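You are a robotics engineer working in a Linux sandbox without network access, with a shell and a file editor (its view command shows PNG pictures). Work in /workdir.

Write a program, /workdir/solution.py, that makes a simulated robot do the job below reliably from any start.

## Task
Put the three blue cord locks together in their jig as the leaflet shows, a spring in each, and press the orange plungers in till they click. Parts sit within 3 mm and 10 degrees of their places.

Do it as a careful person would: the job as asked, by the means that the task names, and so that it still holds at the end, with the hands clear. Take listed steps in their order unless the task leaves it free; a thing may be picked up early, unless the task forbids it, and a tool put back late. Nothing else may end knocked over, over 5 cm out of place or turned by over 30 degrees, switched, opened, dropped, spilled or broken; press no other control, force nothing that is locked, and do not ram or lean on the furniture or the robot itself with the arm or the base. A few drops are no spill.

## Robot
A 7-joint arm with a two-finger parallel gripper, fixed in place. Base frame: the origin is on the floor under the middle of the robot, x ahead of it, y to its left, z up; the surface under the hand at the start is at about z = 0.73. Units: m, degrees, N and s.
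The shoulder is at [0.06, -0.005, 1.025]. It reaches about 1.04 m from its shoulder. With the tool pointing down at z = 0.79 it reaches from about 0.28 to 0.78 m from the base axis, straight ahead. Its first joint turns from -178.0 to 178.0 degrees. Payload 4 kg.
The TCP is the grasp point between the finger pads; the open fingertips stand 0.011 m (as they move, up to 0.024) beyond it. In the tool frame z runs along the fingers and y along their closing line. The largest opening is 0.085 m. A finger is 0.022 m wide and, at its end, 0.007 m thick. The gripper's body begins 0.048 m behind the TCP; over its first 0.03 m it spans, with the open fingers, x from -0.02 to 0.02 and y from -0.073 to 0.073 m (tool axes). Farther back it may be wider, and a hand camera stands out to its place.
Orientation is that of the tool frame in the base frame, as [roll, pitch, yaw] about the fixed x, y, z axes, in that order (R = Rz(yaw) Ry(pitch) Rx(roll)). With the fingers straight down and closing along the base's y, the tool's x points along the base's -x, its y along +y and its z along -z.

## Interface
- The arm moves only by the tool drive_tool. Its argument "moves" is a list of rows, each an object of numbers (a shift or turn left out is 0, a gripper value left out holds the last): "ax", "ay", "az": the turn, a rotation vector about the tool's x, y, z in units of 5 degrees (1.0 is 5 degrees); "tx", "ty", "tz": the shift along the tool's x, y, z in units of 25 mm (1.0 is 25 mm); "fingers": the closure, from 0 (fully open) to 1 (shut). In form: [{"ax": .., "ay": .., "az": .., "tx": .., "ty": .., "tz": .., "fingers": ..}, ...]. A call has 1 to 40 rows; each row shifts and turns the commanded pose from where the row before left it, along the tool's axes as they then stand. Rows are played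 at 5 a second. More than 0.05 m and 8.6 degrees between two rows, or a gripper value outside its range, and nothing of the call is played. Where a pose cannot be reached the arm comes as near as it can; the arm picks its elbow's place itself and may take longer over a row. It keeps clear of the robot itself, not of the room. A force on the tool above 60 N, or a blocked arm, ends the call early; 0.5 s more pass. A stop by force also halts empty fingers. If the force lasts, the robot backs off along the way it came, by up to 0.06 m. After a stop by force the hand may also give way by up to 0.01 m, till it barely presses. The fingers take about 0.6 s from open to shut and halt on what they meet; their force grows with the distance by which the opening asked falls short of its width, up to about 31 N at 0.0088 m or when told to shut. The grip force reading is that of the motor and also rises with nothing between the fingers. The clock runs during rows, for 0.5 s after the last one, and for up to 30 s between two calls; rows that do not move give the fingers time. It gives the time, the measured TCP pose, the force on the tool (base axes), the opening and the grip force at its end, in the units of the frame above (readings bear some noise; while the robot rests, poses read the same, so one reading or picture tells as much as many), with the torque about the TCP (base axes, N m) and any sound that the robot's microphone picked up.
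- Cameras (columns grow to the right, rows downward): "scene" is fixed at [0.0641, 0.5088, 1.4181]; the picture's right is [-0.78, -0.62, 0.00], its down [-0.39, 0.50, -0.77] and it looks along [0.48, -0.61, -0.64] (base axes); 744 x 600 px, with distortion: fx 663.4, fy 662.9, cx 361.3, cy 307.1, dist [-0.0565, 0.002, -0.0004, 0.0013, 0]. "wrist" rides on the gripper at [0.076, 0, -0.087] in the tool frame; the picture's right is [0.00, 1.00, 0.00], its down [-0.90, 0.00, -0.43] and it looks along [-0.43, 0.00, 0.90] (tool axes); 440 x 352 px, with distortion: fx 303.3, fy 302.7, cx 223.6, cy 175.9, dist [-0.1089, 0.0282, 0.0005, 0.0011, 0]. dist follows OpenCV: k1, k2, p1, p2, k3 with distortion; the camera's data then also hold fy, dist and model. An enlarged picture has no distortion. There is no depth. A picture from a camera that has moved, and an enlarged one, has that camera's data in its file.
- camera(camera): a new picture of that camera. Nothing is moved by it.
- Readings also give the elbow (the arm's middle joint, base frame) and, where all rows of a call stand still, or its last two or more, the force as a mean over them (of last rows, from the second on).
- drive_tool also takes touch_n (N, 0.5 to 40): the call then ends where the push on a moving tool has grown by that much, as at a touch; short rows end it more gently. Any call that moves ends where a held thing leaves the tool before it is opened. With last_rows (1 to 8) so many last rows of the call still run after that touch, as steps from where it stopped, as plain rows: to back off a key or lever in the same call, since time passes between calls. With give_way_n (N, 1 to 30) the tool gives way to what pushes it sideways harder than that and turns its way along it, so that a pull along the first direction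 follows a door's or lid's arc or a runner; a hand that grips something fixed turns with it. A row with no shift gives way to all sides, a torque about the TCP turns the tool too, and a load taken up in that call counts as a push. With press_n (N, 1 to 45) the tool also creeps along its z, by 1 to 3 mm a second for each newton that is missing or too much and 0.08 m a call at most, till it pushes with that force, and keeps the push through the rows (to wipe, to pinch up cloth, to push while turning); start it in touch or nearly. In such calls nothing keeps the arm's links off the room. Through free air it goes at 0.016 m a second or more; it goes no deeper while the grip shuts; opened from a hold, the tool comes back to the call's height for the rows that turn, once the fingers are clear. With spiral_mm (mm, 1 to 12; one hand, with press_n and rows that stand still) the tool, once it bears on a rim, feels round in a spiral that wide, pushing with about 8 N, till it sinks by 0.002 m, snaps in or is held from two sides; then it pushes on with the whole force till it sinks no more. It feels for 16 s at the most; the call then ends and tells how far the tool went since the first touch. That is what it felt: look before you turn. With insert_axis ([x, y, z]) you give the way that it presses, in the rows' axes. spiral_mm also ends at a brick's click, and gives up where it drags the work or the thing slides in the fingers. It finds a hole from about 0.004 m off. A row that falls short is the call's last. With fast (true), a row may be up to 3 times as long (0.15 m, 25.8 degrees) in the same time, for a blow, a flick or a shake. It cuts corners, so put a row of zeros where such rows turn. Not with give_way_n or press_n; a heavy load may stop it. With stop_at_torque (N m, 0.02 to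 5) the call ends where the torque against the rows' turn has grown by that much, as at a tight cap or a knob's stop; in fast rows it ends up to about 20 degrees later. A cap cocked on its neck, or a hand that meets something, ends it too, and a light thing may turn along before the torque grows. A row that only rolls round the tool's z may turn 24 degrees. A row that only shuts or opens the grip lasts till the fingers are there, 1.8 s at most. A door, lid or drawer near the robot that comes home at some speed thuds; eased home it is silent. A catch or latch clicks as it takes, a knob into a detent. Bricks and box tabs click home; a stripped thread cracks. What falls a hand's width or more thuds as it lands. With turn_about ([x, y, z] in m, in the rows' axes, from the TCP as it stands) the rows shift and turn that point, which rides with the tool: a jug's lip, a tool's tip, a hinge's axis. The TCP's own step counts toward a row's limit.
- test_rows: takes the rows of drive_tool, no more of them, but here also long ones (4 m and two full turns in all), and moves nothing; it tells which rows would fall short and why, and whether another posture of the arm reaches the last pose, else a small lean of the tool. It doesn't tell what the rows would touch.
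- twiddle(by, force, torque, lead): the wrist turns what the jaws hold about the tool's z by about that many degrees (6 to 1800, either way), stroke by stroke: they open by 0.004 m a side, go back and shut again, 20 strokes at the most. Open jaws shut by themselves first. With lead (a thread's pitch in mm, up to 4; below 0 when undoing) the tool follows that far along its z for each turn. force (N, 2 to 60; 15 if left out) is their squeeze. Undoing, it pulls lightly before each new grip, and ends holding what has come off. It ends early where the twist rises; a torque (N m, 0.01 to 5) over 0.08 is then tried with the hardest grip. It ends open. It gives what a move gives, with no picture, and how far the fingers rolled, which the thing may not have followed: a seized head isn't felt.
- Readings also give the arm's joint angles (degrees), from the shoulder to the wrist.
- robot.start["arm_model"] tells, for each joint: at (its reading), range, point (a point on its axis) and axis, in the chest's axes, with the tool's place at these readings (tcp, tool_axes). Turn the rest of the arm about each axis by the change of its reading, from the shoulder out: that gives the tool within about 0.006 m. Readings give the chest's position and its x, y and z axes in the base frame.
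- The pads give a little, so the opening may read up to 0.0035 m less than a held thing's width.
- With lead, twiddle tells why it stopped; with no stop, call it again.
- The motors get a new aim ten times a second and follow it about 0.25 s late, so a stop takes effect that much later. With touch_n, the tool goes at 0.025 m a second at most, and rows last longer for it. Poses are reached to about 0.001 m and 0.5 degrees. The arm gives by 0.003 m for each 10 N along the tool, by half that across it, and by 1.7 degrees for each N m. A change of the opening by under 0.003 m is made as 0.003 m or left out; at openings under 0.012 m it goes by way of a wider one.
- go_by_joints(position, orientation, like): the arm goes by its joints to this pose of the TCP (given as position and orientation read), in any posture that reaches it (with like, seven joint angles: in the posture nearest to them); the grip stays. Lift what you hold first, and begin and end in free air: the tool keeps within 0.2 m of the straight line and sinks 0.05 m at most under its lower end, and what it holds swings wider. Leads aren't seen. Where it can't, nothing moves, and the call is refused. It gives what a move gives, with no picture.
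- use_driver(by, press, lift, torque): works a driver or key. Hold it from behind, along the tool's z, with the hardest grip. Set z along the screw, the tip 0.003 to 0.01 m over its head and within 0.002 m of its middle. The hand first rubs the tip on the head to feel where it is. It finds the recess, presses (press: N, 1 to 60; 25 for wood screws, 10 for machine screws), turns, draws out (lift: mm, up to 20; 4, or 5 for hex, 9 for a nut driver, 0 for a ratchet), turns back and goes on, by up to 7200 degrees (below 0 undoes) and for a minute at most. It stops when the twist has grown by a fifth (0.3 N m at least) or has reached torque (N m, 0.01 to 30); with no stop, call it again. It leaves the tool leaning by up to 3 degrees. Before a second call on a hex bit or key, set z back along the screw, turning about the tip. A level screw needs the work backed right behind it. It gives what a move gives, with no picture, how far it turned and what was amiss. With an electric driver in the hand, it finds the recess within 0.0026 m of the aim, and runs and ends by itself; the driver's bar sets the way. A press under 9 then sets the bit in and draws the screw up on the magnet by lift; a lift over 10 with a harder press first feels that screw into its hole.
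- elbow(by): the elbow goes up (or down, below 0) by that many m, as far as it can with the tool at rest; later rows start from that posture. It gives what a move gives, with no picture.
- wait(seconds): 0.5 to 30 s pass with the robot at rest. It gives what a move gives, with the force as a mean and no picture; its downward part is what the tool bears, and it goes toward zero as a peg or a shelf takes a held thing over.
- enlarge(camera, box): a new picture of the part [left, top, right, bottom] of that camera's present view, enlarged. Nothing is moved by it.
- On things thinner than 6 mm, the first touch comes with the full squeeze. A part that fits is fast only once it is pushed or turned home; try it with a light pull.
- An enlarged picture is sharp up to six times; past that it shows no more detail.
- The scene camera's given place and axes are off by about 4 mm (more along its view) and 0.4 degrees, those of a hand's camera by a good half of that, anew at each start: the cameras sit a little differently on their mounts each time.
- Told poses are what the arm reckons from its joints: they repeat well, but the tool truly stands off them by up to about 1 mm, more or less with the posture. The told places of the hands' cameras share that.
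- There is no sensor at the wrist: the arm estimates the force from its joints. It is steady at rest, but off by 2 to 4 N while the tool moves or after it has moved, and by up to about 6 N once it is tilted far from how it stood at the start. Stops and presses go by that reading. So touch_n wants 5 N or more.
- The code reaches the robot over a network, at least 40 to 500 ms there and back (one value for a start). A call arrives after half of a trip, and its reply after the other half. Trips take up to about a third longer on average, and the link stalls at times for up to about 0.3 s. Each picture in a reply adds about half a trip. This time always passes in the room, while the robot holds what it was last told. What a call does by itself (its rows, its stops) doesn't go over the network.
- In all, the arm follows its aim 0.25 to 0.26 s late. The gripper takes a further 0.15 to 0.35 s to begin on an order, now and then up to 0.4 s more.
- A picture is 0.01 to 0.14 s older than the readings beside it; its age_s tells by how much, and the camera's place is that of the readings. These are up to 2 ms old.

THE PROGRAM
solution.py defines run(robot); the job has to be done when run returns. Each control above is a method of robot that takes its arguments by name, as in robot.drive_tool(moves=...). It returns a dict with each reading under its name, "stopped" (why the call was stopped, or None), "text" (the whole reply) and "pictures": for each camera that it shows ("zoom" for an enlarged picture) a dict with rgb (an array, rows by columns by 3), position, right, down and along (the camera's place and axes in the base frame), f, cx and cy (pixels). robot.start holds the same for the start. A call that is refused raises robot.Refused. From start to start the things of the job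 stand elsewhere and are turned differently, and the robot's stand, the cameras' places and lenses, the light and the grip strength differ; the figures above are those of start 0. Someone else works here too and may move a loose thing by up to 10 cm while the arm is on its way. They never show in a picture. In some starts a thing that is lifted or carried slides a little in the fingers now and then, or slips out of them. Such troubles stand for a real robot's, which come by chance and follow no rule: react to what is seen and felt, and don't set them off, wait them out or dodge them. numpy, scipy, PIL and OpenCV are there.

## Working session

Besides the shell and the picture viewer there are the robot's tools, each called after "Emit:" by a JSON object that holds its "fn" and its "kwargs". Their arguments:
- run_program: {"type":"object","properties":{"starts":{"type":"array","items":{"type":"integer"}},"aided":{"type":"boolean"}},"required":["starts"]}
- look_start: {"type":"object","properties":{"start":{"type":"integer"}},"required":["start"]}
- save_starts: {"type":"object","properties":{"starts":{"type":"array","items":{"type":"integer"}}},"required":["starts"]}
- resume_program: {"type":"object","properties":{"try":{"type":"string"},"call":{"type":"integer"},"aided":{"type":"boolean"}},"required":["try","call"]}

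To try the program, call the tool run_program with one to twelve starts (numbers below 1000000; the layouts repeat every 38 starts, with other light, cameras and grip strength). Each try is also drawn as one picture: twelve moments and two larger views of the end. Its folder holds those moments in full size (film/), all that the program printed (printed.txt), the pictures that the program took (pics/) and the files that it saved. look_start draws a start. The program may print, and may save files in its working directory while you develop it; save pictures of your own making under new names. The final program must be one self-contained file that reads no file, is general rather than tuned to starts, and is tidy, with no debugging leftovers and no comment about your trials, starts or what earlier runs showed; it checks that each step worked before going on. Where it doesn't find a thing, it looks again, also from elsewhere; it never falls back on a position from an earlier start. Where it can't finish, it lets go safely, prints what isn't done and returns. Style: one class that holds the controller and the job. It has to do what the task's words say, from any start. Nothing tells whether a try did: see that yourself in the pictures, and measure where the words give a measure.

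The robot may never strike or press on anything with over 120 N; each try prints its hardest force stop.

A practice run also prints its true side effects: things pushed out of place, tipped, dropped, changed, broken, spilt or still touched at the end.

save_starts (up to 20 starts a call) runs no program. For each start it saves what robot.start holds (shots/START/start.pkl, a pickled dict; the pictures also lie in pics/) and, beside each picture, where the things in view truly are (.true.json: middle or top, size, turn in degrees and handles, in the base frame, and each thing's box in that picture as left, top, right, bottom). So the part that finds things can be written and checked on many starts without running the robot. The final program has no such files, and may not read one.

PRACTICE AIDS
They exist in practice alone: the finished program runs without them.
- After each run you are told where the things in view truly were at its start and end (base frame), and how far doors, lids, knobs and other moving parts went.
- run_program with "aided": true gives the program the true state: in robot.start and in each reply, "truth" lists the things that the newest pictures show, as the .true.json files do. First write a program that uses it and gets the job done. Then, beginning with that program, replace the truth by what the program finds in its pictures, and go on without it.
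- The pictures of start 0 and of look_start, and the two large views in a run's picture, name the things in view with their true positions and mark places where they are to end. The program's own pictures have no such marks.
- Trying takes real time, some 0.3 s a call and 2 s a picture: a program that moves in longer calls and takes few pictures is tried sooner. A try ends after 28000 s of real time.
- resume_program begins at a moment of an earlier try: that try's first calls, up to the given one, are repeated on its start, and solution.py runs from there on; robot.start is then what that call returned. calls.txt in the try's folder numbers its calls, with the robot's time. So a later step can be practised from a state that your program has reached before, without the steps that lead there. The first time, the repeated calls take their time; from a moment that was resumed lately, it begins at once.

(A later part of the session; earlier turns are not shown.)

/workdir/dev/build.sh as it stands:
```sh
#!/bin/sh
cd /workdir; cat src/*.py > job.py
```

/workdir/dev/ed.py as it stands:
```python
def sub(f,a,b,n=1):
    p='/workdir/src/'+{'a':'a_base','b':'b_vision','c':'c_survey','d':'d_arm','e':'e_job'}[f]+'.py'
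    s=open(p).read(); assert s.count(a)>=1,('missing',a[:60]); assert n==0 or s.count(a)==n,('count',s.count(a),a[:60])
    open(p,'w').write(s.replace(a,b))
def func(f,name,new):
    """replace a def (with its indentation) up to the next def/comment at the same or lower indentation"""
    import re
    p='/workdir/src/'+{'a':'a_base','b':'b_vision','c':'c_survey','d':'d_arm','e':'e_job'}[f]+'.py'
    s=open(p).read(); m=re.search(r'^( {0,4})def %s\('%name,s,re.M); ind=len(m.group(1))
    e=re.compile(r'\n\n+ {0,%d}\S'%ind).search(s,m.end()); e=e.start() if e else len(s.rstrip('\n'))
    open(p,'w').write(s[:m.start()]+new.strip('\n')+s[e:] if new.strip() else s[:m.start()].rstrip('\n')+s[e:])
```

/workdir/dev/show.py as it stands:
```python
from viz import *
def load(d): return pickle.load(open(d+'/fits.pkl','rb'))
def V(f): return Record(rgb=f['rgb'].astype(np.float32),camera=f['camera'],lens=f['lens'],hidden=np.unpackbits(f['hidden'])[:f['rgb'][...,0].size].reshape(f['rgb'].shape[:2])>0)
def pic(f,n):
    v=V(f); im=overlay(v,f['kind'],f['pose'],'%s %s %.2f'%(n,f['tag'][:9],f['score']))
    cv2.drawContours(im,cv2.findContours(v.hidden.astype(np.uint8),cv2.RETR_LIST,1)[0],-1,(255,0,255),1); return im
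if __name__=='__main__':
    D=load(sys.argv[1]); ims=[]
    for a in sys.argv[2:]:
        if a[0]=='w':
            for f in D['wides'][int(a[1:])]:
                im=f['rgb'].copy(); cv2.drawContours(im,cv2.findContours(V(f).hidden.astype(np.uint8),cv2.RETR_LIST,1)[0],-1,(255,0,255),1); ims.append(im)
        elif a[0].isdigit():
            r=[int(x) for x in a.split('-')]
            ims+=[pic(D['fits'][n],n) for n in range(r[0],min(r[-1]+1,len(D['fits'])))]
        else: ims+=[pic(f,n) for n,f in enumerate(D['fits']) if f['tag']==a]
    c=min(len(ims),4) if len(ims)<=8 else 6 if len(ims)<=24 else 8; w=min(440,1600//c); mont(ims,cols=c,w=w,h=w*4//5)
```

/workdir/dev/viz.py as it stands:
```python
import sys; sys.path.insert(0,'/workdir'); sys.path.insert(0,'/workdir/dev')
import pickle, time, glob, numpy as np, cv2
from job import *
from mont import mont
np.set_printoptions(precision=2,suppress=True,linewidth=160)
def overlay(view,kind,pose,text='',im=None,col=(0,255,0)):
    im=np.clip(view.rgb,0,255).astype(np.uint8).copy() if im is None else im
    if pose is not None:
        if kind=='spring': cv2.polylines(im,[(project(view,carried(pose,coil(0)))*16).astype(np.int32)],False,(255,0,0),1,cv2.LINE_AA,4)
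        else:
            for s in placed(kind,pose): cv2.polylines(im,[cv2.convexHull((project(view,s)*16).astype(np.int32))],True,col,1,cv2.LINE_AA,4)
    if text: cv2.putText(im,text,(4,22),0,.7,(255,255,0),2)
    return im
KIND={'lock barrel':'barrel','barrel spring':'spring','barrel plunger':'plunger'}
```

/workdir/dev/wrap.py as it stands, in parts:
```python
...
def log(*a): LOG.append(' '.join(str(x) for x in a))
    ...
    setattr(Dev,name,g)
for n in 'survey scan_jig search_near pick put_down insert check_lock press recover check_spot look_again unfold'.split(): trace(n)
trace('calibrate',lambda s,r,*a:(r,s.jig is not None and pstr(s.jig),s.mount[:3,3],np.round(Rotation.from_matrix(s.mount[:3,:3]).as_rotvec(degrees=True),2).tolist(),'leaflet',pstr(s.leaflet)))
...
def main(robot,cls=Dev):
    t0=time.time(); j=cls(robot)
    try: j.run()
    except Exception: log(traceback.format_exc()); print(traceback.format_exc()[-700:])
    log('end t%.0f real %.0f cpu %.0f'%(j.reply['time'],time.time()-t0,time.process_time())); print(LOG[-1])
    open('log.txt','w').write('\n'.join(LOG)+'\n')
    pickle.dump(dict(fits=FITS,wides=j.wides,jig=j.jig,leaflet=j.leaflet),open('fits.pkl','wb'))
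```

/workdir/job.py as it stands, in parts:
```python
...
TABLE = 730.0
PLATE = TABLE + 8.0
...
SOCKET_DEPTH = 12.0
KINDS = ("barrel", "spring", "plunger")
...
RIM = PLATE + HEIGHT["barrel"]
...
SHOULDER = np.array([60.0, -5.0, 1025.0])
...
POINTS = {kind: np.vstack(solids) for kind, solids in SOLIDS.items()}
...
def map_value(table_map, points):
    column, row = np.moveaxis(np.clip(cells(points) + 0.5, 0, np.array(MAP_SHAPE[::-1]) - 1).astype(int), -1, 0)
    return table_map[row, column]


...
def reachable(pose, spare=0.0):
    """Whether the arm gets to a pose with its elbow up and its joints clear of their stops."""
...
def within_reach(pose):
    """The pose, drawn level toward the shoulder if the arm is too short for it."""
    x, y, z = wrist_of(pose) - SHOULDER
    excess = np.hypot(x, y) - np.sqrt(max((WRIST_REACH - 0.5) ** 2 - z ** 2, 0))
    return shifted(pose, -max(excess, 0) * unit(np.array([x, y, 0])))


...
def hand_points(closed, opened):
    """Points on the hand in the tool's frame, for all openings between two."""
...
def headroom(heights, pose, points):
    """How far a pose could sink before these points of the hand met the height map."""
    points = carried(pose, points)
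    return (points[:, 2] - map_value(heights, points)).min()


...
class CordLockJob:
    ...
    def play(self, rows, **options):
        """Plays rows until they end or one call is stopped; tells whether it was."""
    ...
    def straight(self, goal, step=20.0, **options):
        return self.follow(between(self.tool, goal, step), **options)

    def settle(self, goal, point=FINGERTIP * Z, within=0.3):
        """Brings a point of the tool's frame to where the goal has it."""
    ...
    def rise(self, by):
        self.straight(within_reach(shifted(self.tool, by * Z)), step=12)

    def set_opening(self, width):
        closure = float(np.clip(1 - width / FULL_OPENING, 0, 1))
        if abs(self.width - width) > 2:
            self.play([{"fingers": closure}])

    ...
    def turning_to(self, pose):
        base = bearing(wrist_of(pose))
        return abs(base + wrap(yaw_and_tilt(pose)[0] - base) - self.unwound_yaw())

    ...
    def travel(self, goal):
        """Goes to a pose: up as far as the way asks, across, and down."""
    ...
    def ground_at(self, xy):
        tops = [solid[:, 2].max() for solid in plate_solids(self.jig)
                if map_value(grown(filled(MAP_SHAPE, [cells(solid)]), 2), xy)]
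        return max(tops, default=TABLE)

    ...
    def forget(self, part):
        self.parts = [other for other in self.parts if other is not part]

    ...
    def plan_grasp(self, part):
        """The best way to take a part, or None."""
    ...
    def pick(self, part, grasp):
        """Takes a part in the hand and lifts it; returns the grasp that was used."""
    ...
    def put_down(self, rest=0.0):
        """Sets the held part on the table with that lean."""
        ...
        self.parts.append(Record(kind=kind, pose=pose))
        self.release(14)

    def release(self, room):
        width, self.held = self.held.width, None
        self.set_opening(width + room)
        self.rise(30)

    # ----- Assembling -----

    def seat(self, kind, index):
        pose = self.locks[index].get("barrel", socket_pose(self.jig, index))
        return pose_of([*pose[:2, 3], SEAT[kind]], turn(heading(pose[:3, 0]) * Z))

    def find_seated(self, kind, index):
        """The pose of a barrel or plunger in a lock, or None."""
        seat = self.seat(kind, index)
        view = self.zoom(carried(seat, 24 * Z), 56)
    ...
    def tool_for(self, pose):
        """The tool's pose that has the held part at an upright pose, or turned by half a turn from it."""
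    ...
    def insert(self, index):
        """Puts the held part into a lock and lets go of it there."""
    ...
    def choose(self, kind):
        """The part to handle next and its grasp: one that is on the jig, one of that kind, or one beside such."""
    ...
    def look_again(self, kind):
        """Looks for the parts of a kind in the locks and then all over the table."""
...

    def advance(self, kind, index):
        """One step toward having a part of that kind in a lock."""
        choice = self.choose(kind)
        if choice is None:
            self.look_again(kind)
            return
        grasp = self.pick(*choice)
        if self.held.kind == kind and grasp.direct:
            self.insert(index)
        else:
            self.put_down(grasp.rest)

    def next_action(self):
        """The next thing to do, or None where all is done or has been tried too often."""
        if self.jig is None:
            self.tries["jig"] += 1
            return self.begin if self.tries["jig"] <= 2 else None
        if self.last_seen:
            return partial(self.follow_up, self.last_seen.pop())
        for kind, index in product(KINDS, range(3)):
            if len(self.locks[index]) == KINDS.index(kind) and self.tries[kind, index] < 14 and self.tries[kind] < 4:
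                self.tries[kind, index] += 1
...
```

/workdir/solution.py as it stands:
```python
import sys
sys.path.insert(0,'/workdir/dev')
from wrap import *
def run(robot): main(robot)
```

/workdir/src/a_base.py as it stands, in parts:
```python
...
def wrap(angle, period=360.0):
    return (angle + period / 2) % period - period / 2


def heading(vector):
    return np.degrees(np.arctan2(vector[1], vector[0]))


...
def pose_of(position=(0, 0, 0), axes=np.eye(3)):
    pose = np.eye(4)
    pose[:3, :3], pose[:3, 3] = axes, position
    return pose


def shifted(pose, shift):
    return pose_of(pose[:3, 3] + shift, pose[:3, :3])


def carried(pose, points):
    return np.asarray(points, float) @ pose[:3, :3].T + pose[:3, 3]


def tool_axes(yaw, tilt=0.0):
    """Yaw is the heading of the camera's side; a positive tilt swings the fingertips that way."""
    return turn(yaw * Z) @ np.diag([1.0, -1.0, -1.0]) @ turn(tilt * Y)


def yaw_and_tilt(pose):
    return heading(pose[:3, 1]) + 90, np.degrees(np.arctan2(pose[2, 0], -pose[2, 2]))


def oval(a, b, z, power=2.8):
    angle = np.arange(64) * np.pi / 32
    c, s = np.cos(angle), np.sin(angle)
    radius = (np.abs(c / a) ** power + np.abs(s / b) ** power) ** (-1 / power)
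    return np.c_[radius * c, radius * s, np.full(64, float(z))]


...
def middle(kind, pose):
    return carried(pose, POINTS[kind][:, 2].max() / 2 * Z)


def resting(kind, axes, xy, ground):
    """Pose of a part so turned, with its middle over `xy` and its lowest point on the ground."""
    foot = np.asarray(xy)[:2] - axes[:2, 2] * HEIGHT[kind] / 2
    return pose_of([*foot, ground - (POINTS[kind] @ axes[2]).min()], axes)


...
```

```bash
cd /workdir && cat dev/t10.py; (time python3 dev/t10.py runs/020_start48 150 near) 2>&1 | tail -30 | cut -c1-200
```

```text
"""planner: how many regrasps does a dropped part need"""
import sys,pickle,time
sys.path.insert(0,'/workdir');sys.path.insert(0,'/workdir/dev')
from show import *
import job
from collections import Counter
np.set_printoptions(precision=0,suppress=True)
D=load(sys.argv[1]); JIG,LEAF=D['jig'],D['leaflet']
def make(kind):
    j=CordLockJob.__new__(CordLockJob); j.jig,j.leaflet=JIG,LEAF; j.fixed_heights=leaflet_heights(LEAF)
    j.clutter=np.zeros(MAP_SHAPE,bool); j.bare=np.zeros(MAP_SHAPE,bool); j.bare[700+int(JIG[1,3])-380:700+int(JIG[1,3])+330,int(JIG[0,3])-100-240:]=True
    j.clutter[700+int(JIG[1,3])-80:700+int(JIG[1,3])+80,int(JIG[0,3])-100-152:int(JIG[0,3])-100-108]=True
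    j.parts=[];j.failed_grasps=[];j.held=None;j.tool=pose_of([500,0,900],tool_axes(90));j.joints=[0,0,0,0,0,0,90]
    j.locks=[{},{},{}]
    for i in range(3):
        for k in KINDS[:KINDS.index(kind)+(i<2)]: j.locks[i][k]=j.seat(k,i)
    return j
def trial(seed):
    rng=np.random.default_rng(seed); kind=KINDS[seed%3]; j=make(kind); r=rng.integers(len(RESTS[kind])+(kind=='barrel'))
    tip=RESTS[kind][r][0] if r<len(RESTS[kind]) else 180*X
    near=len(sys.argv)>3
    while True:
        xy=JIG[:2,3]+(rng.uniform([-60,-130],[60,130]) if near else rng.uniform([-200,-300],[130,300])); p=resting(kind,turn(rng.uniform(0,360)*Z)@turn(tip),xy,j.ground_at(xy))
        pts=carried(p,POINTS[kind])
        if (map_value(j.heights(0),pts)<=pts[:,2].min()+.1).all(): break
    part=Record(kind=kind,pose=p); j.parts=[part]; log=[]
    for n in range(6):
        g=j.plan_grasp(part)
        if g is None or g.cost>=22: return kind,r,'nograsp',xy-JIG[:2,3],heading(p[:3,2]),log
        if g.direct: return kind,r,n
        log.append((round(yaw_and_tilt(g.tool)[1]),g.rest,round(g.cost)))
        grip=np.linalg.inv(g.tool)@g.part; j.held=Record(kind=kind,grip=grip,width=g.width); j.parts=[]; j.tool=g.tool; j.joints[6]=wrap(yaw_and_tilt(g.tool)[0]-bearing(wrist_of(g.tool)))
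        try: t=j.free_place(g.rest)
        except RuntimeError: return kind,r,'noplace',xy-JIG[:2,3],heading(p[:3,2]),log
        j.tool=t; j.joints[6]=wrap(yaw_and_tilt(t)[0]-bearing(wrist_of(t))); q=t@grip
        if kind=='spring' and q[2,2]>0.9: q=resting(kind,np.eye(3),middle(kind,q),TABLE)
        part=Record(kind=kind,pose=q); j.parts=[part]; j.held=None
    return kind,r,'loop',xy-JIG[:2,3],heading(p[:3,2]),log
if __name__=='__main__':
    from multiprocessing import Pool
    R=Pool(2).map(trial,range(int(sys.argv[2])))
    print(JIG[:2,3],sorted(Counter((k,int(r),str(n)) for k,r,n,*_ in R).items()))
    for x in [x for x in R if len(x)>3][:25]: print(x[0],x[1],x[2],x[3],round(x[4]),x[5][:3])
[657. -21.] [(('barrel', 0, '0'), 11), (('barrel', 0, '1'), 2), (('barrel', 1, '1'), 4), (('barrel', 1, '2'), 9), (('barrel', 1, 'nograsp'), 3), (('barrel', 2, '1'), 1), (('barrel', 2, '2'), 7), (('ba
plunger 3 nograsp [-24.  82.] 33 []
barrel 1 nograsp [-19. -34.] 45 []
plunger 2 nograsp [-30.  27.] -60 []
spring 1 nograsp [46. 69.] -78 []
barrel 1 nograsp [22.  3.] 103 []
plunger 2 nograsp [ 32. -97.] -152 []
plunger 2 nograsp [-29. -24.] -101 []
barrel 1 nograsp [ 28. -20.] 87 []
plunger 1 nograsp [42. 45.] 135 []
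spring 1 nograsp [ 27. -46.] -103 []
spring 1 nograsp [-24. -60.] -95 []
spring 1 nograsp [ 43. -73.] -97 []
plunger 3 nograsp [39.  1.] -82 []
spring 1 nograsp [-22.  22.] -104 []
plunger 3 nograsp [-24.  77.] -90 []
plunger 1 nograsp [-27. -19.] 135 []
plunger 2 nograsp [-48.  54.] -79 []

real	2m4.146s
user	3m48.464s
sys	0m2.432s
```

```bash
cd /workdir && python3 - <<'EOF'
import sys; sys.path.insert(0,'dev')
from ed import *
sub('e','''    # ----- Assembling -----
''','''    def plan_drag(self, part):
        """The tool's pose with the shut fingertips on a part and the shift that gives it most room, or None."""
        tight, heights, hand = self.heights(0, without=part), self.heights(2, without=part), hand_points(0, 0)
        room = cv2.distanceTransform((tight <= TABLE).astype(np.uint8), cv2.DIST_L2, 5)
        points = carried(part.pose, POINTS[part.kind])
        top = points[points[:, 2] > points[:, 2].max() - 1.5].mean(0)
        shares = np.linspace(0, 1, 9)

        def cost(shift):
            way = points + shares[:, None, None] * shift
            rubbing = np.maximum(map_value(tight, way) - way[..., 2], 0).mean()
            distance = np.linalg.norm((top + shift - SHOULDER)[:2])
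            return 150 * rubbing - min(map_value(room, top + shift), 50) + max(abs(distance - 520) - 130, 0)

        tools = []
        for yaw, tilt in product(range(0, 360, 15), (0, -20, 20, -40, 40)):
            turned = hand @ tool_axes(yaw, tilt).T
            tip = turned[turned[:, 2] < turned[:, 2].min() + 0.5].mean(0)
            tools.append((abs(tilt), pose_of(top - tip, tool_axes(yaw, tilt))))
        tools = [tool for _, tool in sorted(tools, key=lambda entry: 20 * entry[0] + self.turning_to(entry[1]))]
        for shift in sorted(oval(40, 40, 0, 2)[::2], key=cost)[:12]:
            for tool in tools:
                way = [shifted(tool, share * shift) for share in shares] + [shifted(tool, 30 * Z)]
                if all(reachable(pose, 4) and headroom(heights, pose, hand) > 1 for pose in way):
                    return tool, shift
        return None

    def drag(self, part, tool, shift):
        """Draws a part by its top out of a place where the fingers have no room."""
        self.set_opening(0)
        self.travel(shifted(tool, 25 * Z))
        self.settle(shifted(tool, 8 * Z), within=0.5)
        self.forget(part)
        self.last_seen.append(Record(kind=part.kind, xy=(middle(part.kind, part.pose) + shift)[:2]))
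        self.straight(shifted(tool, -6 * Z), step=2, touch_n=6)
        self.straight(shifted(self.tool, shift), step=4, touch_n=15)
        self.rise(30)

    # ----- Assembling -----
''')
func('e','advance','''
    def advance(self, kind, index):
        """One step toward having a part of that kind in a lock."""
        choice = self.choose(kind)
        if choice is None:
            self.make_room(kind)
            return
        grasp = self.pick(*choice)
        if self.held.kind == kind and grasp.direct:
            self.insert(index)
        else:
            self.put_down(grasp.rest)

    def make_room(self, kind):
        """Drags a part that can't be grasped into the open, or else looks for one that can."""
        for part in self.parts:
            if part.kind == kind and (plan := self.plan_drag(part)):
                self.drag(part, *plan)
                return
        self.look_again(kind)
''')
s=open('dev/t10.py').read()
s=s.replace("""        if g is None or g.cost>=22: return kind,r,'nograsp',xy-JIG[:2,3],heading(p[:3,2]),log
""","""        if g is None or g.cost>=22:
            t0=time.time(); d=j.plan_drag(part)
            if d is None: return kind,r,'nodrag',xy-JIG[:2,3],heading(p[:3,2]),log
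            log.append(('drag',np.array(yaw_and_tilt(d[0])),d[1][:2],round(time.time()-t0,1))); q=shifted(part.pose,d[1]); c=middle(kind,q)
            part.pose=resting(kind,q[:3,:3],c,j.ground_at(c)); g=j.plan_grasp(part)
            return kind,r,'dragged %s'%(g and round(g.cost)),xy-JIG[:2,3],heading(p[:3,2]),log
""")
open('dev/t10.py','w').write(s)
EOF
dev/build.sh; python3 dev/t10.py runs/020_start48 150 near 2>&1 | tail -n +2 | cut -c1-200;  python3 dev/t10.py runs/020_start47 150 2>&1 | tail -n +2 | cut -c1-200
```

```text
plunger 3 dragged 7 [-24.  82.] 33 [('drag', array([90.,  0.]), array([-33.,  22.]), 0.0)]
barrel 1 dragged 15 [-19. -34.] 45 [('drag', array([120.,   0.]), array([-40.,   0.]), 0.0)]
plunger 2 dragged 14 [-30.  27.] -60 [('drag', array([75.,  0.]), array([-40.,   0.]), 0.0)]
spring 1 dragged 9 [46. 69.] -78 [('drag', array([90.,  0.]), array([ 0., 40.]), 0.0)]
barrel 1 dragged 11 [22.  3.] 103 [('drag', array([30., 20.]), array([37., 15.]), 0.0)]
plunger 2 dragged 8 [ 32. -97.] -152 [('drag', array([90.,  0.]), array([  8., -39.]), 0.0)]
plunger 2 dragged 9 [-29. -24.] -101 [('drag', array([90.,  0.]), array([-37.,  15.]), 0.0)]
barrel 1 dragged 8 [ 28. -20.] 87 [('drag', array([90.,  0.]), array([37., 15.]), 0.0)]
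plunger 1 dragged 13 [42. 45.] 135 [('drag', array([90.,  0.]), array([ 22., -33.]), 0.0)]
spring 1 dragged 11 [ 27. -46.] -103 [('drag', array([90.,  0.]), array([28., 28.]), 0.0)]
spring 1 dragged 9 [-24. -60.] -95 [('drag', array([ 30., -20.]), array([-39.,   8.]), 0.0)]
spring 1 dragged 9 [ 43. -73.] -97 [('drag', array([90.,  0.]), array([ -0., -40.]), 0.0)]
plunger 3 dragged 7 [39.  1.] -82 [('drag', array([90.,  0.]), array([33., 22.]), 0.0)]
spring 1 dragged 9 [-22.  22.] -104 [('drag', array([75.,  0.]), array([-40.,   0.]), 0.0)]
plunger 3 dragged 7 [-24.  77.] -90 [('drag', array([150.,   0.]), array([-39.,   8.]), 0.0)]
plunger 1 dragged 13 [-27. -19.] 135 [('drag', array([90.,  0.]), array([-40.,   0.]), 0.0)]
plunger 2 dragged 9 [-48.  54.] -79 [('drag', array([90.,  0.]), array([-22.,  33.]), 0.0)]
barrel 2 dragged 14 [ 112. -186.] 65 [('drag', array([120., -20.]), array([-39.,   8.]), 0.0)]
spring 1 dragged 13 [ 92. 159.] -78 [('drag', array([75., 20.]), array([-39.,  -8.]), 0.0)]
spring 1 dragged 10 [ 29. 265.] -69 [('drag', array([90., 20.]), array([-37., -15.]), 0.0)]
barrel 1 dragged None [ 127. -182.] 92 [('drag', array([120., -20.]), array([-39.,   8.]), 0.0)]
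spring 1 dragged 9 [  82. -169.] -97 [('drag', array([105., -20.]), array([-39.,   8.]), 0.0)]
spring 1 dragged 9 [-44. -22.] 82 [('drag', array([90.,  0.]), array([-22.,  33.]), 0.0)]
barrel 1 dragged 7 [ 127. -242.] 92 [('drag', array([135., -20.]), array([-39.,   8.]), 0.0)]
spring 1 nodrag [-1. 27.] -154 []
barrel 1 dragged None [ 111. -260.] -98 [('drag', array([120., -20.]), array([-39.,   8.]), 0.0)]
plunger 2 dragged 8 [-174.   52.] -119 [('drag', array([90.,  0.]), array([-28.,  28.]), 0.0)]
spring 1 dragged 9 [-31. -83.] 117 [('drag', array([90.,  0.]), array([-37., -15.]), 0.0)]
```

```bash
cd /workdir && python3 - <<'EOF'
import sys; sys.path.insert(0,'dev')
from ed import *
sub('e','tight, heights, hand = self.heights(0, without=part), self.heights(2, without=part), hand_points(0, 0)','tight, hand = self.heights(0, without=part), hand_points(0, 0)')
sub('e','''        for shift in sorted(oval(40, 40, 0, 2)[::2], key=cost)[:12]:
            for tool in tools:
                way = [shifted(tool, share * shift) for share in shares] + [shifted(tool, 30 * Z)]
                if all(reachable(pose, 4) and headroom(heights, pose, hand) > 1 for pose in way):
                    return tool, shift
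''','''        shifts = sorted(oval(40, 40, 0, 2)[::2], key=cost)[:12]
        for shift, heights, tool in product(shifts, [self.heights(spare, without=part) for spare in (3, 1)], tools):
            way = [shifted(tool, share * shift) for share in shares] + [shifted(tool, 30 * Z)]
            if all(reachable(pose, 4) and headroom(heights, pose, hand) > -0.5 for pose in way):
                return tool, shift
''')
s=open('dev/wrap.py').read()
s=s.replace("look_again unfold'","look_again unfold drag let_go'")
open('dev/wrap.py','w').write(s)
EOF
dev/build.sh; cat > dev/butter.py <<'EOF'
"""practice only: drops parts over the jig to exercise the recovery"""
import sys
sys.path.insert(0,'/workdir/dev')
from wrap import *
class Butter(Dev):
    def __init__(s,robot):
        super().__init__(robot); s.rng=np.random.default_rng(int(abs(s.tool[:3,3]).sum()*1000)+SEED)
        s.plan={k:s.rng.integers(3) for k in KINDS}
    def insert(s,index):
        kind=s.held.kind
        if s.plan.get(kind)==index:
            del s.plan[kind]; seat=s.seat(kind,index); mouth=PLATE+SOCKET_DEPTH if kind=='barrel' else RIM
            off=s.rng.normal(0,s.rng.choice([3,10,22]),2); xy=seat[:2,3]+off
            z=max(mouth+s.rng.uniform(15,55),map_value(s.heights(25),xy)+15)
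            s.travel(within_reach(s.tool_for(pose_of([*xy,z],seat[:3,:3])))); s.play([{}]*2)
            log('  DROP',kind,index,off,round(z)); print('DROP',kind,index,off,round(z))
            s.play([{'fingers':1-(s.held.width+8)/85}]); s.play([{'fingers':1.0}])
        super().insert(index)
SEED=0
def run(robot): main(robot,Butter)
EOF
cp dev/butter.py solution.py
```

```text
(no output)
```

Emit:
{"fn": "run_program", "kwargs": {"starts": [2,3,4,5,7,8,9,13,14,15,16,17]}}

```text
start 2: the program ran to its end; ended at 862 s after 529 calls; force stops 0; side effects: none; picture: runs/021_start2/film.png
truly, at the start (base frame, m): lock barrel middle [0.569, 0.111, 0.748], turned -73.0 degrees; barrel spring middle [0.729, 0.022, 0.738], turned -165.0 degrees; lock barrel middle [0.679, 0.076, 0.748], turned -155.0 degrees; barrel spring middle [0.412, 0.149, 0.738], turned -45.0 degrees; lock barrel middle [0.554, 0.361, 0.748], turned -133.0 degrees; barrel spring middle [0.458, -0.024, 0.738], turned -52.0 degrees; barrel plunger middle [0.547, 0.052, 0.746], turned 73.0 degrees; barrel plunger middle [0.535, -0.148, 0.746], turned -5.0 degrees; barrel plunger middle [0.506, -0.007, 0.746], turned -175.0 degrees; peg block middle [0.478, 0.13, 0.739], turned -90.0 degrees; box of eyelets middle [0.918, -0.165, 0.83], turned -91.0 degrees
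truly, at the end (base frame, m): lock barrel middle [0.608, 0.075, 0.756], turned -90.0 degrees; lock barrel middle [0.608, 0.13, 0.756], turned -90.0 degrees; lock barrel middle [0.608, 0.185, 0.756], turned -91.0 degrees; barrel plunger middle [0.608, 0.075, 0.773], turned 89.0 degrees; barrel plunger middle [0.608, 0.185, 0.773], turned -91.0 degrees; barrel plunger middle [0.608, 0.13, 0.773], turned -88.0 degrees; peg block middle [0.478, 0.13, 0.739], turned -90.0 degrees; barrel lock leaflet middle [0.855, 0.194, 0.863], turned -89.0 degrees; red buckle socket middle [0.583, 0.548, 0.736], turned -82.0 degrees; box of d rings middle [0.918, -0.082, 0.83], turned -87.0 degrees; box of cord ends middle [0.918, -0.082, 0.79], turned -92.0 degrees; box of barrels middle [0.918, -0.082, 0.75], turned -90.0 degrees
DROP barrel 2 [ -5.  -44.2] 789
Setback: the barrel left the fingers
DROP spring 0 [  7.  -25.1] 809
Setback: the spring left the fingers
DROP plunger 2 [-2.3 31.9] 796
Setback: the plunger left the fingers
All three cord locks are together.
end t862 real 839 cpu 47

start 3: the program ran to its end; ended at 817 s after 526 calls; force stops 0; side effects: none; picture: runs/021_start3/film.png
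truly, at the start (base frame, m): lock barrel middle [0.752, 0.035, 0.748], turned -52.0 degrees; barrel spring middle [0.487, -0.125, 0.738], turned 151.0 degrees; lock barrel middle [0.714, 0.26, 0.748], turned -50.0 degrees; barrel spring middle [0.696, 0.158, 0.738], turned -158.0 degrees; lock barrel middle [0.646, 0.234, 0.748], turned -179.0 degrees; barrel spring middle [0.601, 0.318, 0.738], turned -16.0 degrees; barrel plunger middle [0.609, -0.161, 0.746], turned 124.0 degrees; barrel plunger middle [0.741, 0.189, 0.746], turned 162.0 degrees; barrel plunger middle [0.601, 0.008, 0.746], turned 51.0 degrees; black buckle clip middle [0.511, 0.574, 0.736], turned -102.0 degrees; red buckle socket middle [0.633, 0.498, 0.736], turned -82.0 degrees; peg block middle [0.528, 0.08, 0.739], turned -90.0 degrees; yellow buckle clip middle [0.606, 0.581, 0.736], turned -80.0 degrees
truly, at the end (base frame, m): lock barrel middle [0.658, 0.135, 0.756], turned -90.0 degrees; lock barrel middle [0.658, 0.081, 0.756], turned -90.0 degrees; lock barrel middle [0.658, 0.025, 0.756], turned -90.0 degrees; barrel plunger middle [0.658, 0.081, 0.773], turned 90.0 degrees; barrel plunger middle [0.658, 0.025, 0.773], turned 90.0 degrees; barrel plunger middle [0.658, 0.135, 0.773], turned -89.0 degrees; peg block middle [0.528, 0.08, 0.739], turned -90.0 degrees; barrel lock leaflet middle [0.92, 0.175, 0.863], turned -92.0 degrees; red buckle socket middle [0.633, 0.498, 0.736], turned -82.0 degrees; box of d rings middle [0.968, -0.132, 0.83], turned -87.0 degrees; box of cord ends middle [0.968, -0.132, 0.79], turned -92.0 degrees; box of barrels middle [0.968, -0.132, 0.75], turned -90.0 degrees
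Setback: a barrel is not where it was
DROP barrel 0 [-6. -4.] 801
Setback: the barrel left the fingers
Setback: the spring left the fingers
DROP plunger 0 [2.6 0. ] 799
Setback: the plunger left the fingers
All three cord locks are together.
end t817 real 810 cpu 48

start 4: the program ran to its end; ended at 682 s after 494 calls; force stops 0; side effects: none; picture: runs/021_start4/film.png
truly, at the start (base frame, m): lock barrel middle [0.659, -0.029, 0.748], turned 129.0 degrees; barrel spring middle [0.672, 0.237, 0.738], turned -23.0 degrees; lock barrel middle [0.608, 0.169, 0.748], turned -179.0 degrees; barrel spring middle [0.401, -0.184, 0.738], turned 105.0 degrees; lock barrel middle [0.473, 0.1, 0.748], turned 176.0 degrees; barrel spring middle [0.502, -0.268, 0.738], turned 119.0 degrees; barrel plunger middle [0.534, -0.16, 0.746], turned -102.0 degrees; barrel plunger middle [0.538, -0.097, 0.746], turned -130.0 degrees; barrel plunger middle [0.472, -0.228, 0.746], turned 118.0 degrees
truly, at the end (base frame, m): lock barrel middle [0.608, -0.075, 0.756], turned 90.0 degrees; lock barrel middle [0.608, 0.036, 0.756], turned 90.0 degrees; lock barrel middle [0.608, -0.02, 0.756], turned 89.0 degrees; barrel plunger middle [0.608, -0.075, 0.773], turned -90.0 degrees; barrel plunger middle [0.608, 0.036, 0.773], turned 88.0 degrees; barrel plunger middle [0.608, -0.02, 0.773], turned 90.0 degrees; peg block middle [0.478, -0.02, 0.739], turned -90.0 degrees; barrel lock leaflet middle [0.824, 0.041, 0.863], turned -91.0 degrees; red buckle socket middle [0.583, 0.398, 0.736], turned -82.0 degrees
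DROP barrel 2 [-19.5   1.9] 798
Setback: the barrel left the fingers
DROP spring 1 [ 2. -2.] 808
Setback: the spring left the fingers
DROP plunger 0 [10.9 12.7] 800
Setback: the plunger left the fingers
All three cord locks are together.
end t682 real 732 cpu 39

start 5: the program ran to its end; ended at 836 s after 528 calls; force stops 0; side effects: none; picture: runs/021_start5/film.png
truly, at the start (base frame, m): lock barrel middle [0.723, -0.098, 0.748], turned 76.0 degrees; barrel spring middle [0.621, -0.224, 0.738], turned 120.0 degrees; lock barrel middle [0.635, 0.174, 0.748], turned -54.0 degrees; barrel spring middle [0.721, 0.033, 0.738], turned 101.0 degrees; lock barrel middle [0.597, 0.088, 0.748], turned 144.0 degrees; barrel spring middle [0.744, -0.206, 0.738], turned -38.0 degrees; barrel plunger middle [0.456, -0.093, 0.746], turned -18.0 degrees; barrel plunger middle [0.618, -0.083, 0.746], turned -78.0 degrees; barrel plunger middle [0.608, -0.159, 0.746], turned -130.0 degrees
truly, at the end (base frame, m): lock barrel middle [0.658, 0.035, 0.756], turned 90.0 degrees; lock barrel middle [0.658, -0.019, 0.756], turned -90.0 degrees; lock barrel middle [0.658, -0.075, 0.756], turned 89.0 degrees; barrel plunger middle [0.658, -0.019, 0.773], turned -92.0 degrees; barrel plunger middle [0.658, -0.075, 0.773], turned -91.0 degrees; barrel plunger middle [0.658, 0.035, 0.773], turned -91.0 degrees; peg block middle [0.528, -0.02, 0.739], turned -90.0 degrees; barrel lock leaflet middle [0.893, 0.074, 0.863], turned -94.0 degrees; red buckle socket middle [0.633, 0.398, 0.736], turned -82.0 degrees; box of d rings middle [0.968, -0.232, 0.83], turned -87.0 degrees; box of cord ends middle [0.968, -0.232, 0.79], turned -92.0 degrees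; box of barrels middle [0.968, -0.232, 0.75], turned -90.0 degrees
DROP barrel 0 [15.5 18.9] 768
Setback: the barrel left the fingers
DROP spring 1 [ 0.7 -5.9] 794
Setback: the spring left the fingers
DROP plunger 1 [10.6 -5.3] 803
Setback: the plunger left the fingers
All three cord locks are together.
end t836 real 843 cpu 52

start 7: the program ran to its end; ended at 974 s after 674 calls; force stops 0; side effects: none; picture: runs/021_start7/film.png
truly, at the start (base frame, m): lock barrel middle [0.589, 0.036, 0.748], turned 44.0 degrees; barrel spring middle [0.502, -0.152, 0.738], turned -176.0 degrees; lock barrel middle [0.454, -0.022, 0.748], turned 125.0 degrees; barrel spring middle [0.7, -0.175, 0.738], turned -35.0 degrees; lock barrel middle [0.572, 0.168, 0.748], turned 107.0 degrees; barrel spring middle [0.706, -0.109, 0.738], turned -18.0 degrees; barrel plunger middle [0.711, 0.02, 0.746], turned 65.0 degrees; barrel plunger middle [0.718, -0.038, 0.746], turned 131.0 degrees; barrel plunger middle [0.463, -0.124, 0.746], turned 124.0 degrees; peg block middle [0.528, -0.02, 0.739], turned -90.0 degrees
truly, at the end (base frame, m): lock barrel middle [0.658, -0.075, 0.756], turned 90.0 degrees; lock barrel middle [0.658, -0.02, 0.756], turned 90.0 degrees; barrel spring middle [0.658, 0.034, 0.749], turned -133.0 degrees; lock barrel middle [0.658, 0.034, 0.756], turned 90.0 degrees; barrel plunger middle [0.607, -0.014, 0.739], turned -22.0 degrees; barrel plunger middle [0.658, -0.075, 0.773], turned 89.0 degrees; barrel plunger middle [0.658, -0.02, 0.773], turned 90.0 degrees; peg block middle [0.528, -0.02, 0.739], turned -90.0 degrees; barrel lock leaflet middle [0.901, 0.064, 0.863], turned -83.0 degrees
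DROP barrel 2 [ -0.4 -10. ] 779
Setback: the barrel left the fingers
DROP spring 1 [-13.1  -1. ] 823
Setback: the spring left the fingers
DROP plunger 1 [ 0.3 -2.5] 793
Setback: the plunger left the fingers
Not done: lock 3 lacks its plunger.
end t974 real 911 cpu 66

start 8: the program ran to its end; ended at 2919 s after 1934 calls; force stops 0; side effects: none; picture: runs/021_start8/film.png
truly, at the start (base frame, m): lock barrel middle [0.729, 0.079, 0.748], turned -104.0 degrees; barrel spring middle [0.515, 0.042, 0.738], turned 72.0 degrees; lock barrel middle [0.451, 0.196, 0.748], turned -118.0 degrees; barrel spring middle [0.592, 0.007, 0.738], turned -31.0 degrees; lock barrel middle [0.727, 0.238, 0.748], turned 0.0 degrees; barrel spring middle [0.539, 0.395, 0.738], turned 116.0 degrees; barrel plunger middle [0.738, 0.157, 0.746], turned 37.0 degrees; barrel plunger middle [0.686, -0.031, 0.746], turned 42.0 degrees; barrel plunger middle [0.566, -0.116, 0.746], turned -170.0 degrees; peg block middle [0.528, 0.13, 0.739], turned -90.0 degrees
truly, at the end (base frame, m): lock barrel middle [0.658, 0.184, 0.756], turned 92.0 degrees; barrel spring middle [0.658, 0.13, 0.749], turned -38.0 degrees; lock barrel middle [0.658, 0.13, 0.756], turned -90.0 degrees; lock barrel middle [0.658, 0.075, 0.756], turned 90.0 degrees; barrel spring middle [0.657, 0.133, 0.757], turned 112.0 degrees; barrel plunger middle [0.658, 0.075, 0.773], turned 90.0 degrees; barrel plunger middle [0.599, -0.01, 0.746], turned 90.0 degrees; barrel plunger middle [0.566, -0.116, 0.746], turned -170.0 degrees; peg block middle [0.528, 0.13, 0.739], turned -90.0 degrees; barrel lock leaflet middle [0.926, 0.199, 0.863], turned -89.0 degrees; box of d rings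 middle [0.968, -0.082, 0.83], turned -87.0 degrees; box of cord ends middle [0.968, -0.082, 0.79], turned -92.0 degrees; box of barrels middle [0.968, -0.082, 0.75], turned -90.0 degrees; box of sliders middle [0.968, -0.165, 0.79], turned -88.0 degrees; box of plungers middle [0.968, -0.165, 0.75], turned -89.0 degrees
DROP barrel 0 [-26.4 -33.8] 784
Setback: the barrel left the fingers
DROP spring 1 [2.6 4.8] 809
Setback: the spring left the fingers
Setback: the spring does not go in
Setback: the spring does not go in
Setback: the spring does not go in
Setback: the spring does not go in
Setback: the spring does not go in
Setback: the spring does not go in
Setback: the spring does not go in
Setback: the spring does not go in
Setback: the spring does not go in
Setback: the plunger sits badly in the fingers
Setback: the place for the plunger is not as it should be
Setback: the barrel does not go in
Not done: lock 2 lacks its spring, plunger.
Not done: lock 3 lacks its spring, plunger.
end t2918 real 2977 cpu 171

start 9: the program ran to its end; ended at 941 s after 611 calls; force stops 0; side effects: none; picture: runs/021_start9/film.png
truly, at the start (base frame, m): lock barrel middle [0.511, -0.046, 0.748], turned -79.0 degrees; barrel spring middle [0.623, -0.242, 0.738], turned -131.0 degrees; lock barrel middle [0.656, 0.333, 0.748], turned 22.0 degrees; barrel spring middle [0.725, 0.27, 0.738], turned -156.0 degrees; lock barrel middle [0.75, 0.178, 0.748], turned -174.0 degrees; barrel spring middle [0.695, -0.094, 0.738], turned -178.0 degrees; barrel plunger middle [0.771, -0.023, 0.746], turned -50.0 degrees; barrel plunger middle [0.56, -0.188, 0.746], turned 76.0 degrees; barrel plunger middle [0.653, 0.111, 0.746], turned -98.0 degrees; peg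 block middle [0.578, 0.03, 0.739], turned -90.0 degrees; red buckle socket middle [0.683, 0.448, 0.736], turned -82.0 degrees; black buckle clip middle [0.561, 0.524, 0.736], turned -102.0 degrees
truly, at the end (base frame, m): lock barrel middle [0.708, 0.03, 0.756], turned -90.0 degrees; lock barrel middle [0.708, 0.085, 0.756], turned 90.0 degrees; lock barrel middle [0.708, -0.025, 0.756], turned -89.0 degrees; barrel plunger middle [0.708, -0.025, 0.773], turned -89.0 degrees; barrel plunger middle [0.708, 0.085, 0.773], turned 89.0 degrees; barrel plunger middle [0.708, 0.03, 0.773], turned -87.0 degrees; peg block middle [0.578, 0.03, 0.739], turned -90.0 degrees; barrel lock leaflet middle [0.968, 0.104, 0.863], turned -88.0 degrees; red buckle socket middle [0.683, 0.448, 0.736], turned -82.0 degrees; box of d rings middle [1.018, -0.182, 0.83], turned -87.0 degrees; box of cord ends middle [1.018, -0.182, 0.79], turned -92.0 degrees; box of barrels middle [1.018, -0.182, 0.75], turned -90.0 degrees
DROP barrel 2 [-6.7 -4.1] 769
Setback: the barrel left the fingers
DROP spring 2 [10.4 -5.6] 808
Setback: the spring left the fingers
DROP plunger 1 [2.9 1.1] 802
Setback: the plunger left the fingers
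All three cord locks are together.
end t941 real 862 cpu 56

start 13: the program ran to its end; ended at 1509 s after 1044 calls; force stops 0; side effects: none; picture: runs/021_start13/film.png
truly, at the start (base frame, m): lock barrel middle [0.462, 0.27, 0.748], turned 137.0 degrees; barrel spring middle [0.413, 0.249, 0.738], turned 36.0 degrees; lock barrel middle [0.685, 0.017, 0.748], turned -54.0 degrees; barrel spring middle [0.642, -0.12, 0.738], turned -164.0 degrees; lock barrel middle [0.413, 0.116, 0.748], turned 97.0 degrees; barrel spring middle [0.45, 0.02, 0.738], turned 34.0 degrees; barrel plunger middle [0.571, -0.009, 0.746], turned -35.0 degrees; barrel plunger middle [0.677, 0.126, 0.746], turned -167.0 degrees; barrel plunger middle [0.57, 0.101, 0.746], turned 30.0 degrees; peg block middle [0.478, 0.13, 0.739], turned -90.0 degrees
truly, at the end (base frame, m): lock barrel middle [0.608, 0.185, 0.756], turned -90.0 degrees; barrel spring middle [0.607, 0.133, 0.778], turned 179.0 degrees; lock barrel middle [0.608, 0.075, 0.756], turned -90.0 degrees; lock barrel middle [0.608, 0.131, 0.756], turned 91.0 degrees; barrel plunger middle [0.608, 0.185, 0.773], turned -92.0 degrees; barrel plunger middle [0.687, 0.01, 0.746], turned -164.0 degrees; barrel plunger middle [0.608, 0.075, 0.773], turned 89.0 degrees; peg block middle [0.478, 0.13, 0.739], turned -90.0 degrees; barrel lock leaflet middle [0.869, 0.188, 0.863], turned -91.0 degrees; red buckle socket middle [0.583, 0.548, 0.736], turned -82.0 degrees; box of d rings middle [0.918, -0.082, 0.83], turned -87.0 degrees; box of cord ends middle [0.918, -0.082, 0.79], turned -92.0 degrees; box of barrels middle [0.918, -0.082, 0.75], turned -90.0 degrees
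DROP barrel 2 [ 3.4 -6.5] 788
Setback: the barrel left the fingers
Setback: a barrel is not where it was
DROP spring 1 [ 4.6 -1.6] 808
Setback: the spring left the fingers
Setback: the hand can't get to its place
Setback: the spring sits badly in the fingers
Setback: the spring does not go in
Setback: a spring is not where it was
Setback: a spring is not where it was
Setback: a spring is not where it was
Not done: lock 2 lacks its spring, plunger.
end t1509 real 1545 cpu 145

start 14: the program ran to its end; ended at 799 s after 544 calls; force stops 0; side effects: none; picture: runs/021_start14/film.png
truly, at the start (base frame, m): lock barrel middle [0.596, -0.162, 0.748], turned -86.0 degrees; barrel spring middle [0.548, -0.235, 0.738], turned -1.0 degrees; lock barrel middle [0.72, -0.019, 0.748], turned -120.0 degrees; barrel spring middle [0.662, 0.128, 0.738], turned -137.0 degrees; lock barrel middle [0.53, -0.015, 0.748], turned -33.0 degrees; barrel spring middle [0.584, 0.166, 0.738], turned 173.0 degrees; barrel plunger middle [0.772, -0.183, 0.746], turned 130.0 degrees; barrel plunger middle [0.601, -0.03, 0.746], turned 66.0 degrees; barrel plunger middle [0.441, -0.067, 0.746], turned -117.0 degrees
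truly, at the end (base frame, m): lock barrel middle [0.658, -0.02, 0.756], turned -90.0 degrees; lock barrel middle [0.658, 0.035, 0.756], turned 90.0 degrees; lock barrel middle [0.658, -0.075, 0.756], turned -90.0 degrees; barrel plunger middle [0.658, 0.035, 0.773], turned -89.0 degrees; barrel plunger middle [0.658, -0.075, 0.773], turned 90.0 degrees; barrel plunger middle [0.658, -0.02, 0.773], turned -90.0 degrees; peg block middle [0.554, 0.097, 0.739], turned -117.0 degrees; barrel lock leaflet middle [0.879, 0.075, 0.863], turned -91.0 degrees; red buckle socket middle [0.633, 0.398, 0.736], turned -82.0 degrees; box of d rings middle [0.968, -0.232, 0.83], turned -87.0 degrees; box of cord ends middle [0.968, -0.232, 0.79], turned -92.0 degrees; box of barrels middle [0.968, -0.232, 0.75], turned -90.0 degrees
Setback: a barrel is not where it was
DROP barrel 0 [-0.1 12.9] 782
Setback: the barrel left the fingers
DROP spring 1 [ 1.5 -3. ] 796
Setback: the spring left the fingers
DROP plunger 2 [7.7 2.6] 789
Setback: the plunger left the fingers
All three cord locks are together.
end t799 real 828 cpu 53

start 15: the program ran to its end; ended at 876 s after 591 calls; force stops 0; side effects: none; picture: runs/021_start15/film.png
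truly, at the start (base frame, m): lock barrel middle [0.55, 0.157, 0.748], turned 53.0 degrees; barrel spring middle [0.623, 0.248, 0.738], turned -135.0 degrees; lock barrel middle [0.615, 0.059, 0.748], turned -56.0 degrees; barrel spring middle [0.744, -0.018, 0.738], turned 41.0 degrees; lock barrel middle [0.658, -0.215, 0.748], turned 62.0 degrees; barrel spring middle [0.492, 0.104, 0.738], turned 176.0 degrees; barrel plunger middle [0.578, -0.145, 0.746], turned -175.0 degrees; barrel plunger middle [0.711, 0.065, 0.746], turned 141.0 degrees; barrel plunger middle [0.578, -0.065, 0.746], turned 107.0 degrees
truly, at the end (base frame, m): lock barrel middle [0.658, 0.036, 0.756], turned 91.0 degrees; lock barrel middle [0.658, -0.075, 0.756], turned -90.0 degrees; lock barrel middle [0.658, -0.02, 0.756], turned 90.0 degrees; barrel plunger middle [0.658, -0.02, 0.773], turned -91.0 degrees; barrel plunger middle [0.658, -0.075, 0.773], turned 90.0 degrees; barrel plunger middle [0.658, 0.036, 0.773], turned -87.0 degrees; peg block middle [0.528, -0.02, 0.739], turned -90.0 degrees; barrel lock leaflet middle [0.9, 0.039, 0.863], turned -92.0 degrees; red buckle socket middle [0.633, 0.398, 0.736], turned -82.0 degrees; box of d rings middle [0.968, -0.232, 0.83], turned -87.0 degrees
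DROP barrel 1 [-22.3  25.7] 793
Setback: the barrel left the fingers
Setback: the barrel left the fingers
Setback: the barrel left the fingers
DROP spring 2 [14.9 -1.8] 816
Setback: the spring left the fingers
DROP plunger 0 [-9.5  5.9] 803
Setback: the plunger left the fingers
All three cord locks are together.
end t876 real 840 cpu 62

start 16: the program ran to its end; ended at 924 s after 598 calls; force stops 0; side effects: none; picture: runs/021_start16/film.png
truly, at the start (base frame, m): lock barrel middle [0.743, 0.032, 0.748], turned -154.0 degrees; barrel spring middle [0.574, -0.036, 0.738], turned -7.0 degrees; lock barrel middle [0.73, 0.116, 0.748], turned -104.0 degrees; barrel spring middle [0.621, -0.128, 0.738], turned -42.0 degrees; lock barrel middle [0.721, 0.294, 0.748], turned 85.0 degrees; barrel spring middle [0.693, 0.117, 0.738], turned 41.0 degrees; barrel plunger middle [0.631, 0.214, 0.746], turned -171.0 degrees; barrel plunger middle [0.696, -0.134, 0.746], turned 138.0 degrees; barrel plunger middle [0.785, -0.016, 0.746], turned 177.0 degrees; peg block middle [0.528, 0.03, 0.739], turned -90.0 degrees
truly, at the end (base frame, m): lock barrel middle [0.658, 0.085, 0.756], turned -89.0 degrees; barrel spring middle [0.556, 0.041, 0.736], turned -165.0 degrees; lock barrel middle [0.658, -0.025, 0.756], turned -90.0 degrees; lock barrel middle [0.658, 0.03, 0.756], turned 90.0 degrees; barrel plunger middle [0.658, 0.03, 0.773], turned -89.0 degrees; barrel plunger middle [0.727, -0.02, 0.742], turned -7.0 degrees; barrel plunger middle [0.658, -0.025, 0.773], turned 86.0 degrees; peg block middle [0.528, 0.03, 0.739], turned -90.0 degrees; barrel lock leaflet middle [0.926, 0.114, 0.863], turned -92.0 degrees; box of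 d rings middle [0.968, -0.182, 0.83], turned -87.0 degrees; box of cord ends middle [0.968, -0.182, 0.79], turned -92.0 degrees; box of barrels middle [0.968, -0.182, 0.75], turned -90.0 degrees; box of eyelets middle [0.968, -0.265, 0.83], turned -91.0 degrees; box of sliders middle [0.968, -0.265, 0.79], turned -88.0 degrees
DROP barrel 0 [-8.5 -2.1] 788
Setback: the barrel left the fingers
Setback: a barrel is not where it was
DROP spring 1 [-11.9  -1.7] 798
Setback: the spring left the fingers
DROP plunger 1 [-1.5  3.3] 813
Setback: the plunger left the fingers
Not done: lock 3 lacks its spring, plunger.
end t924 real 852 cpu 70

start 17: the program ran to its end; ended at 1886 s after 1094 calls; force stops 0; side effects: none; picture: runs/021_start17/film.png
truly, at the start (base frame, m): lock barrel middle [0.758, 0.009, 0.748], turned 16.0 degrees; barrel spring middle [0.513, 0.09, 0.738], turned 79.0 degrees; lock barrel middle [0.563, 0.078, 0.748], turned -100.0 degrees; barrel spring middle [0.638, -0.206, 0.738], turned 31.0 degrees; lock barrel middle [0.528, -0.031, 0.748], turned 101.0 degrees; barrel spring middle [0.752, 0.102, 0.738], turned 64.0 degrees; barrel plunger middle [0.763, -0.134, 0.746], turned 120.0 degrees; barrel plunger middle [0.584, -0.131, 0.746], turned -112.0 degrees; barrel plunger middle [0.649, -0.307, 0.746], turned -171.0 degrees; peg block middle [0.578, -0.02, 0.739], turned -90.0 degrees
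truly, at the end (base frame, m): lock barrel middle [0.708, -0.075, 0.756], turned 90.0 degrees; lock barrel middle [0.708, 0.035, 0.756], turned -88.0 degrees; lock barrel middle [0.708, -0.02, 0.756], turned 90.0 degrees; barrel plunger middle [0.708, -0.075, 0.773], turned 90.0 degrees; barrel plunger middle [0.615, 0.02, 0.739], turned -75.0 degrees; barrel plunger middle [0.708, -0.02, 0.773], turned -89.0 degrees; peg block middle [0.576, -0.02, 0.739], turned -89.0 degrees; barrel lock leaflet middle [0.927, 0.058, 0.863], turned -81.0 degrees; box of d rings middle [1.018, -0.232, 0.83], turned -87.0 degrees; box of cord ends middle [1.018, -0.232, 0.79], turned -92.0 degrees; box of barrels middle [1.018, -0.232, 0.75], turned -90.0 degrees; box of sliders middle [1.018, -0.315, 0.79], turned -88.0 degrees
DROP barrel 1 [3.3 1.1] 783
Setback: the barrel left the fingers
DROP spring 1 [-3.6 -2.7] 791
Setback: the spring left the fingers
Setback: the spring sits badly in the fingers
Setback: the spring sits badly in the fingers
Setback: the spring sits badly in the fingers
Setback: the spring sits badly in the fingers
DROP plunger 1 [-17.9 -35.6] 805
Setback: the plunger left the fingers
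Not done: lock 3 lacks its spring, plunger.
end t1886 real 1767 cpu 134
```

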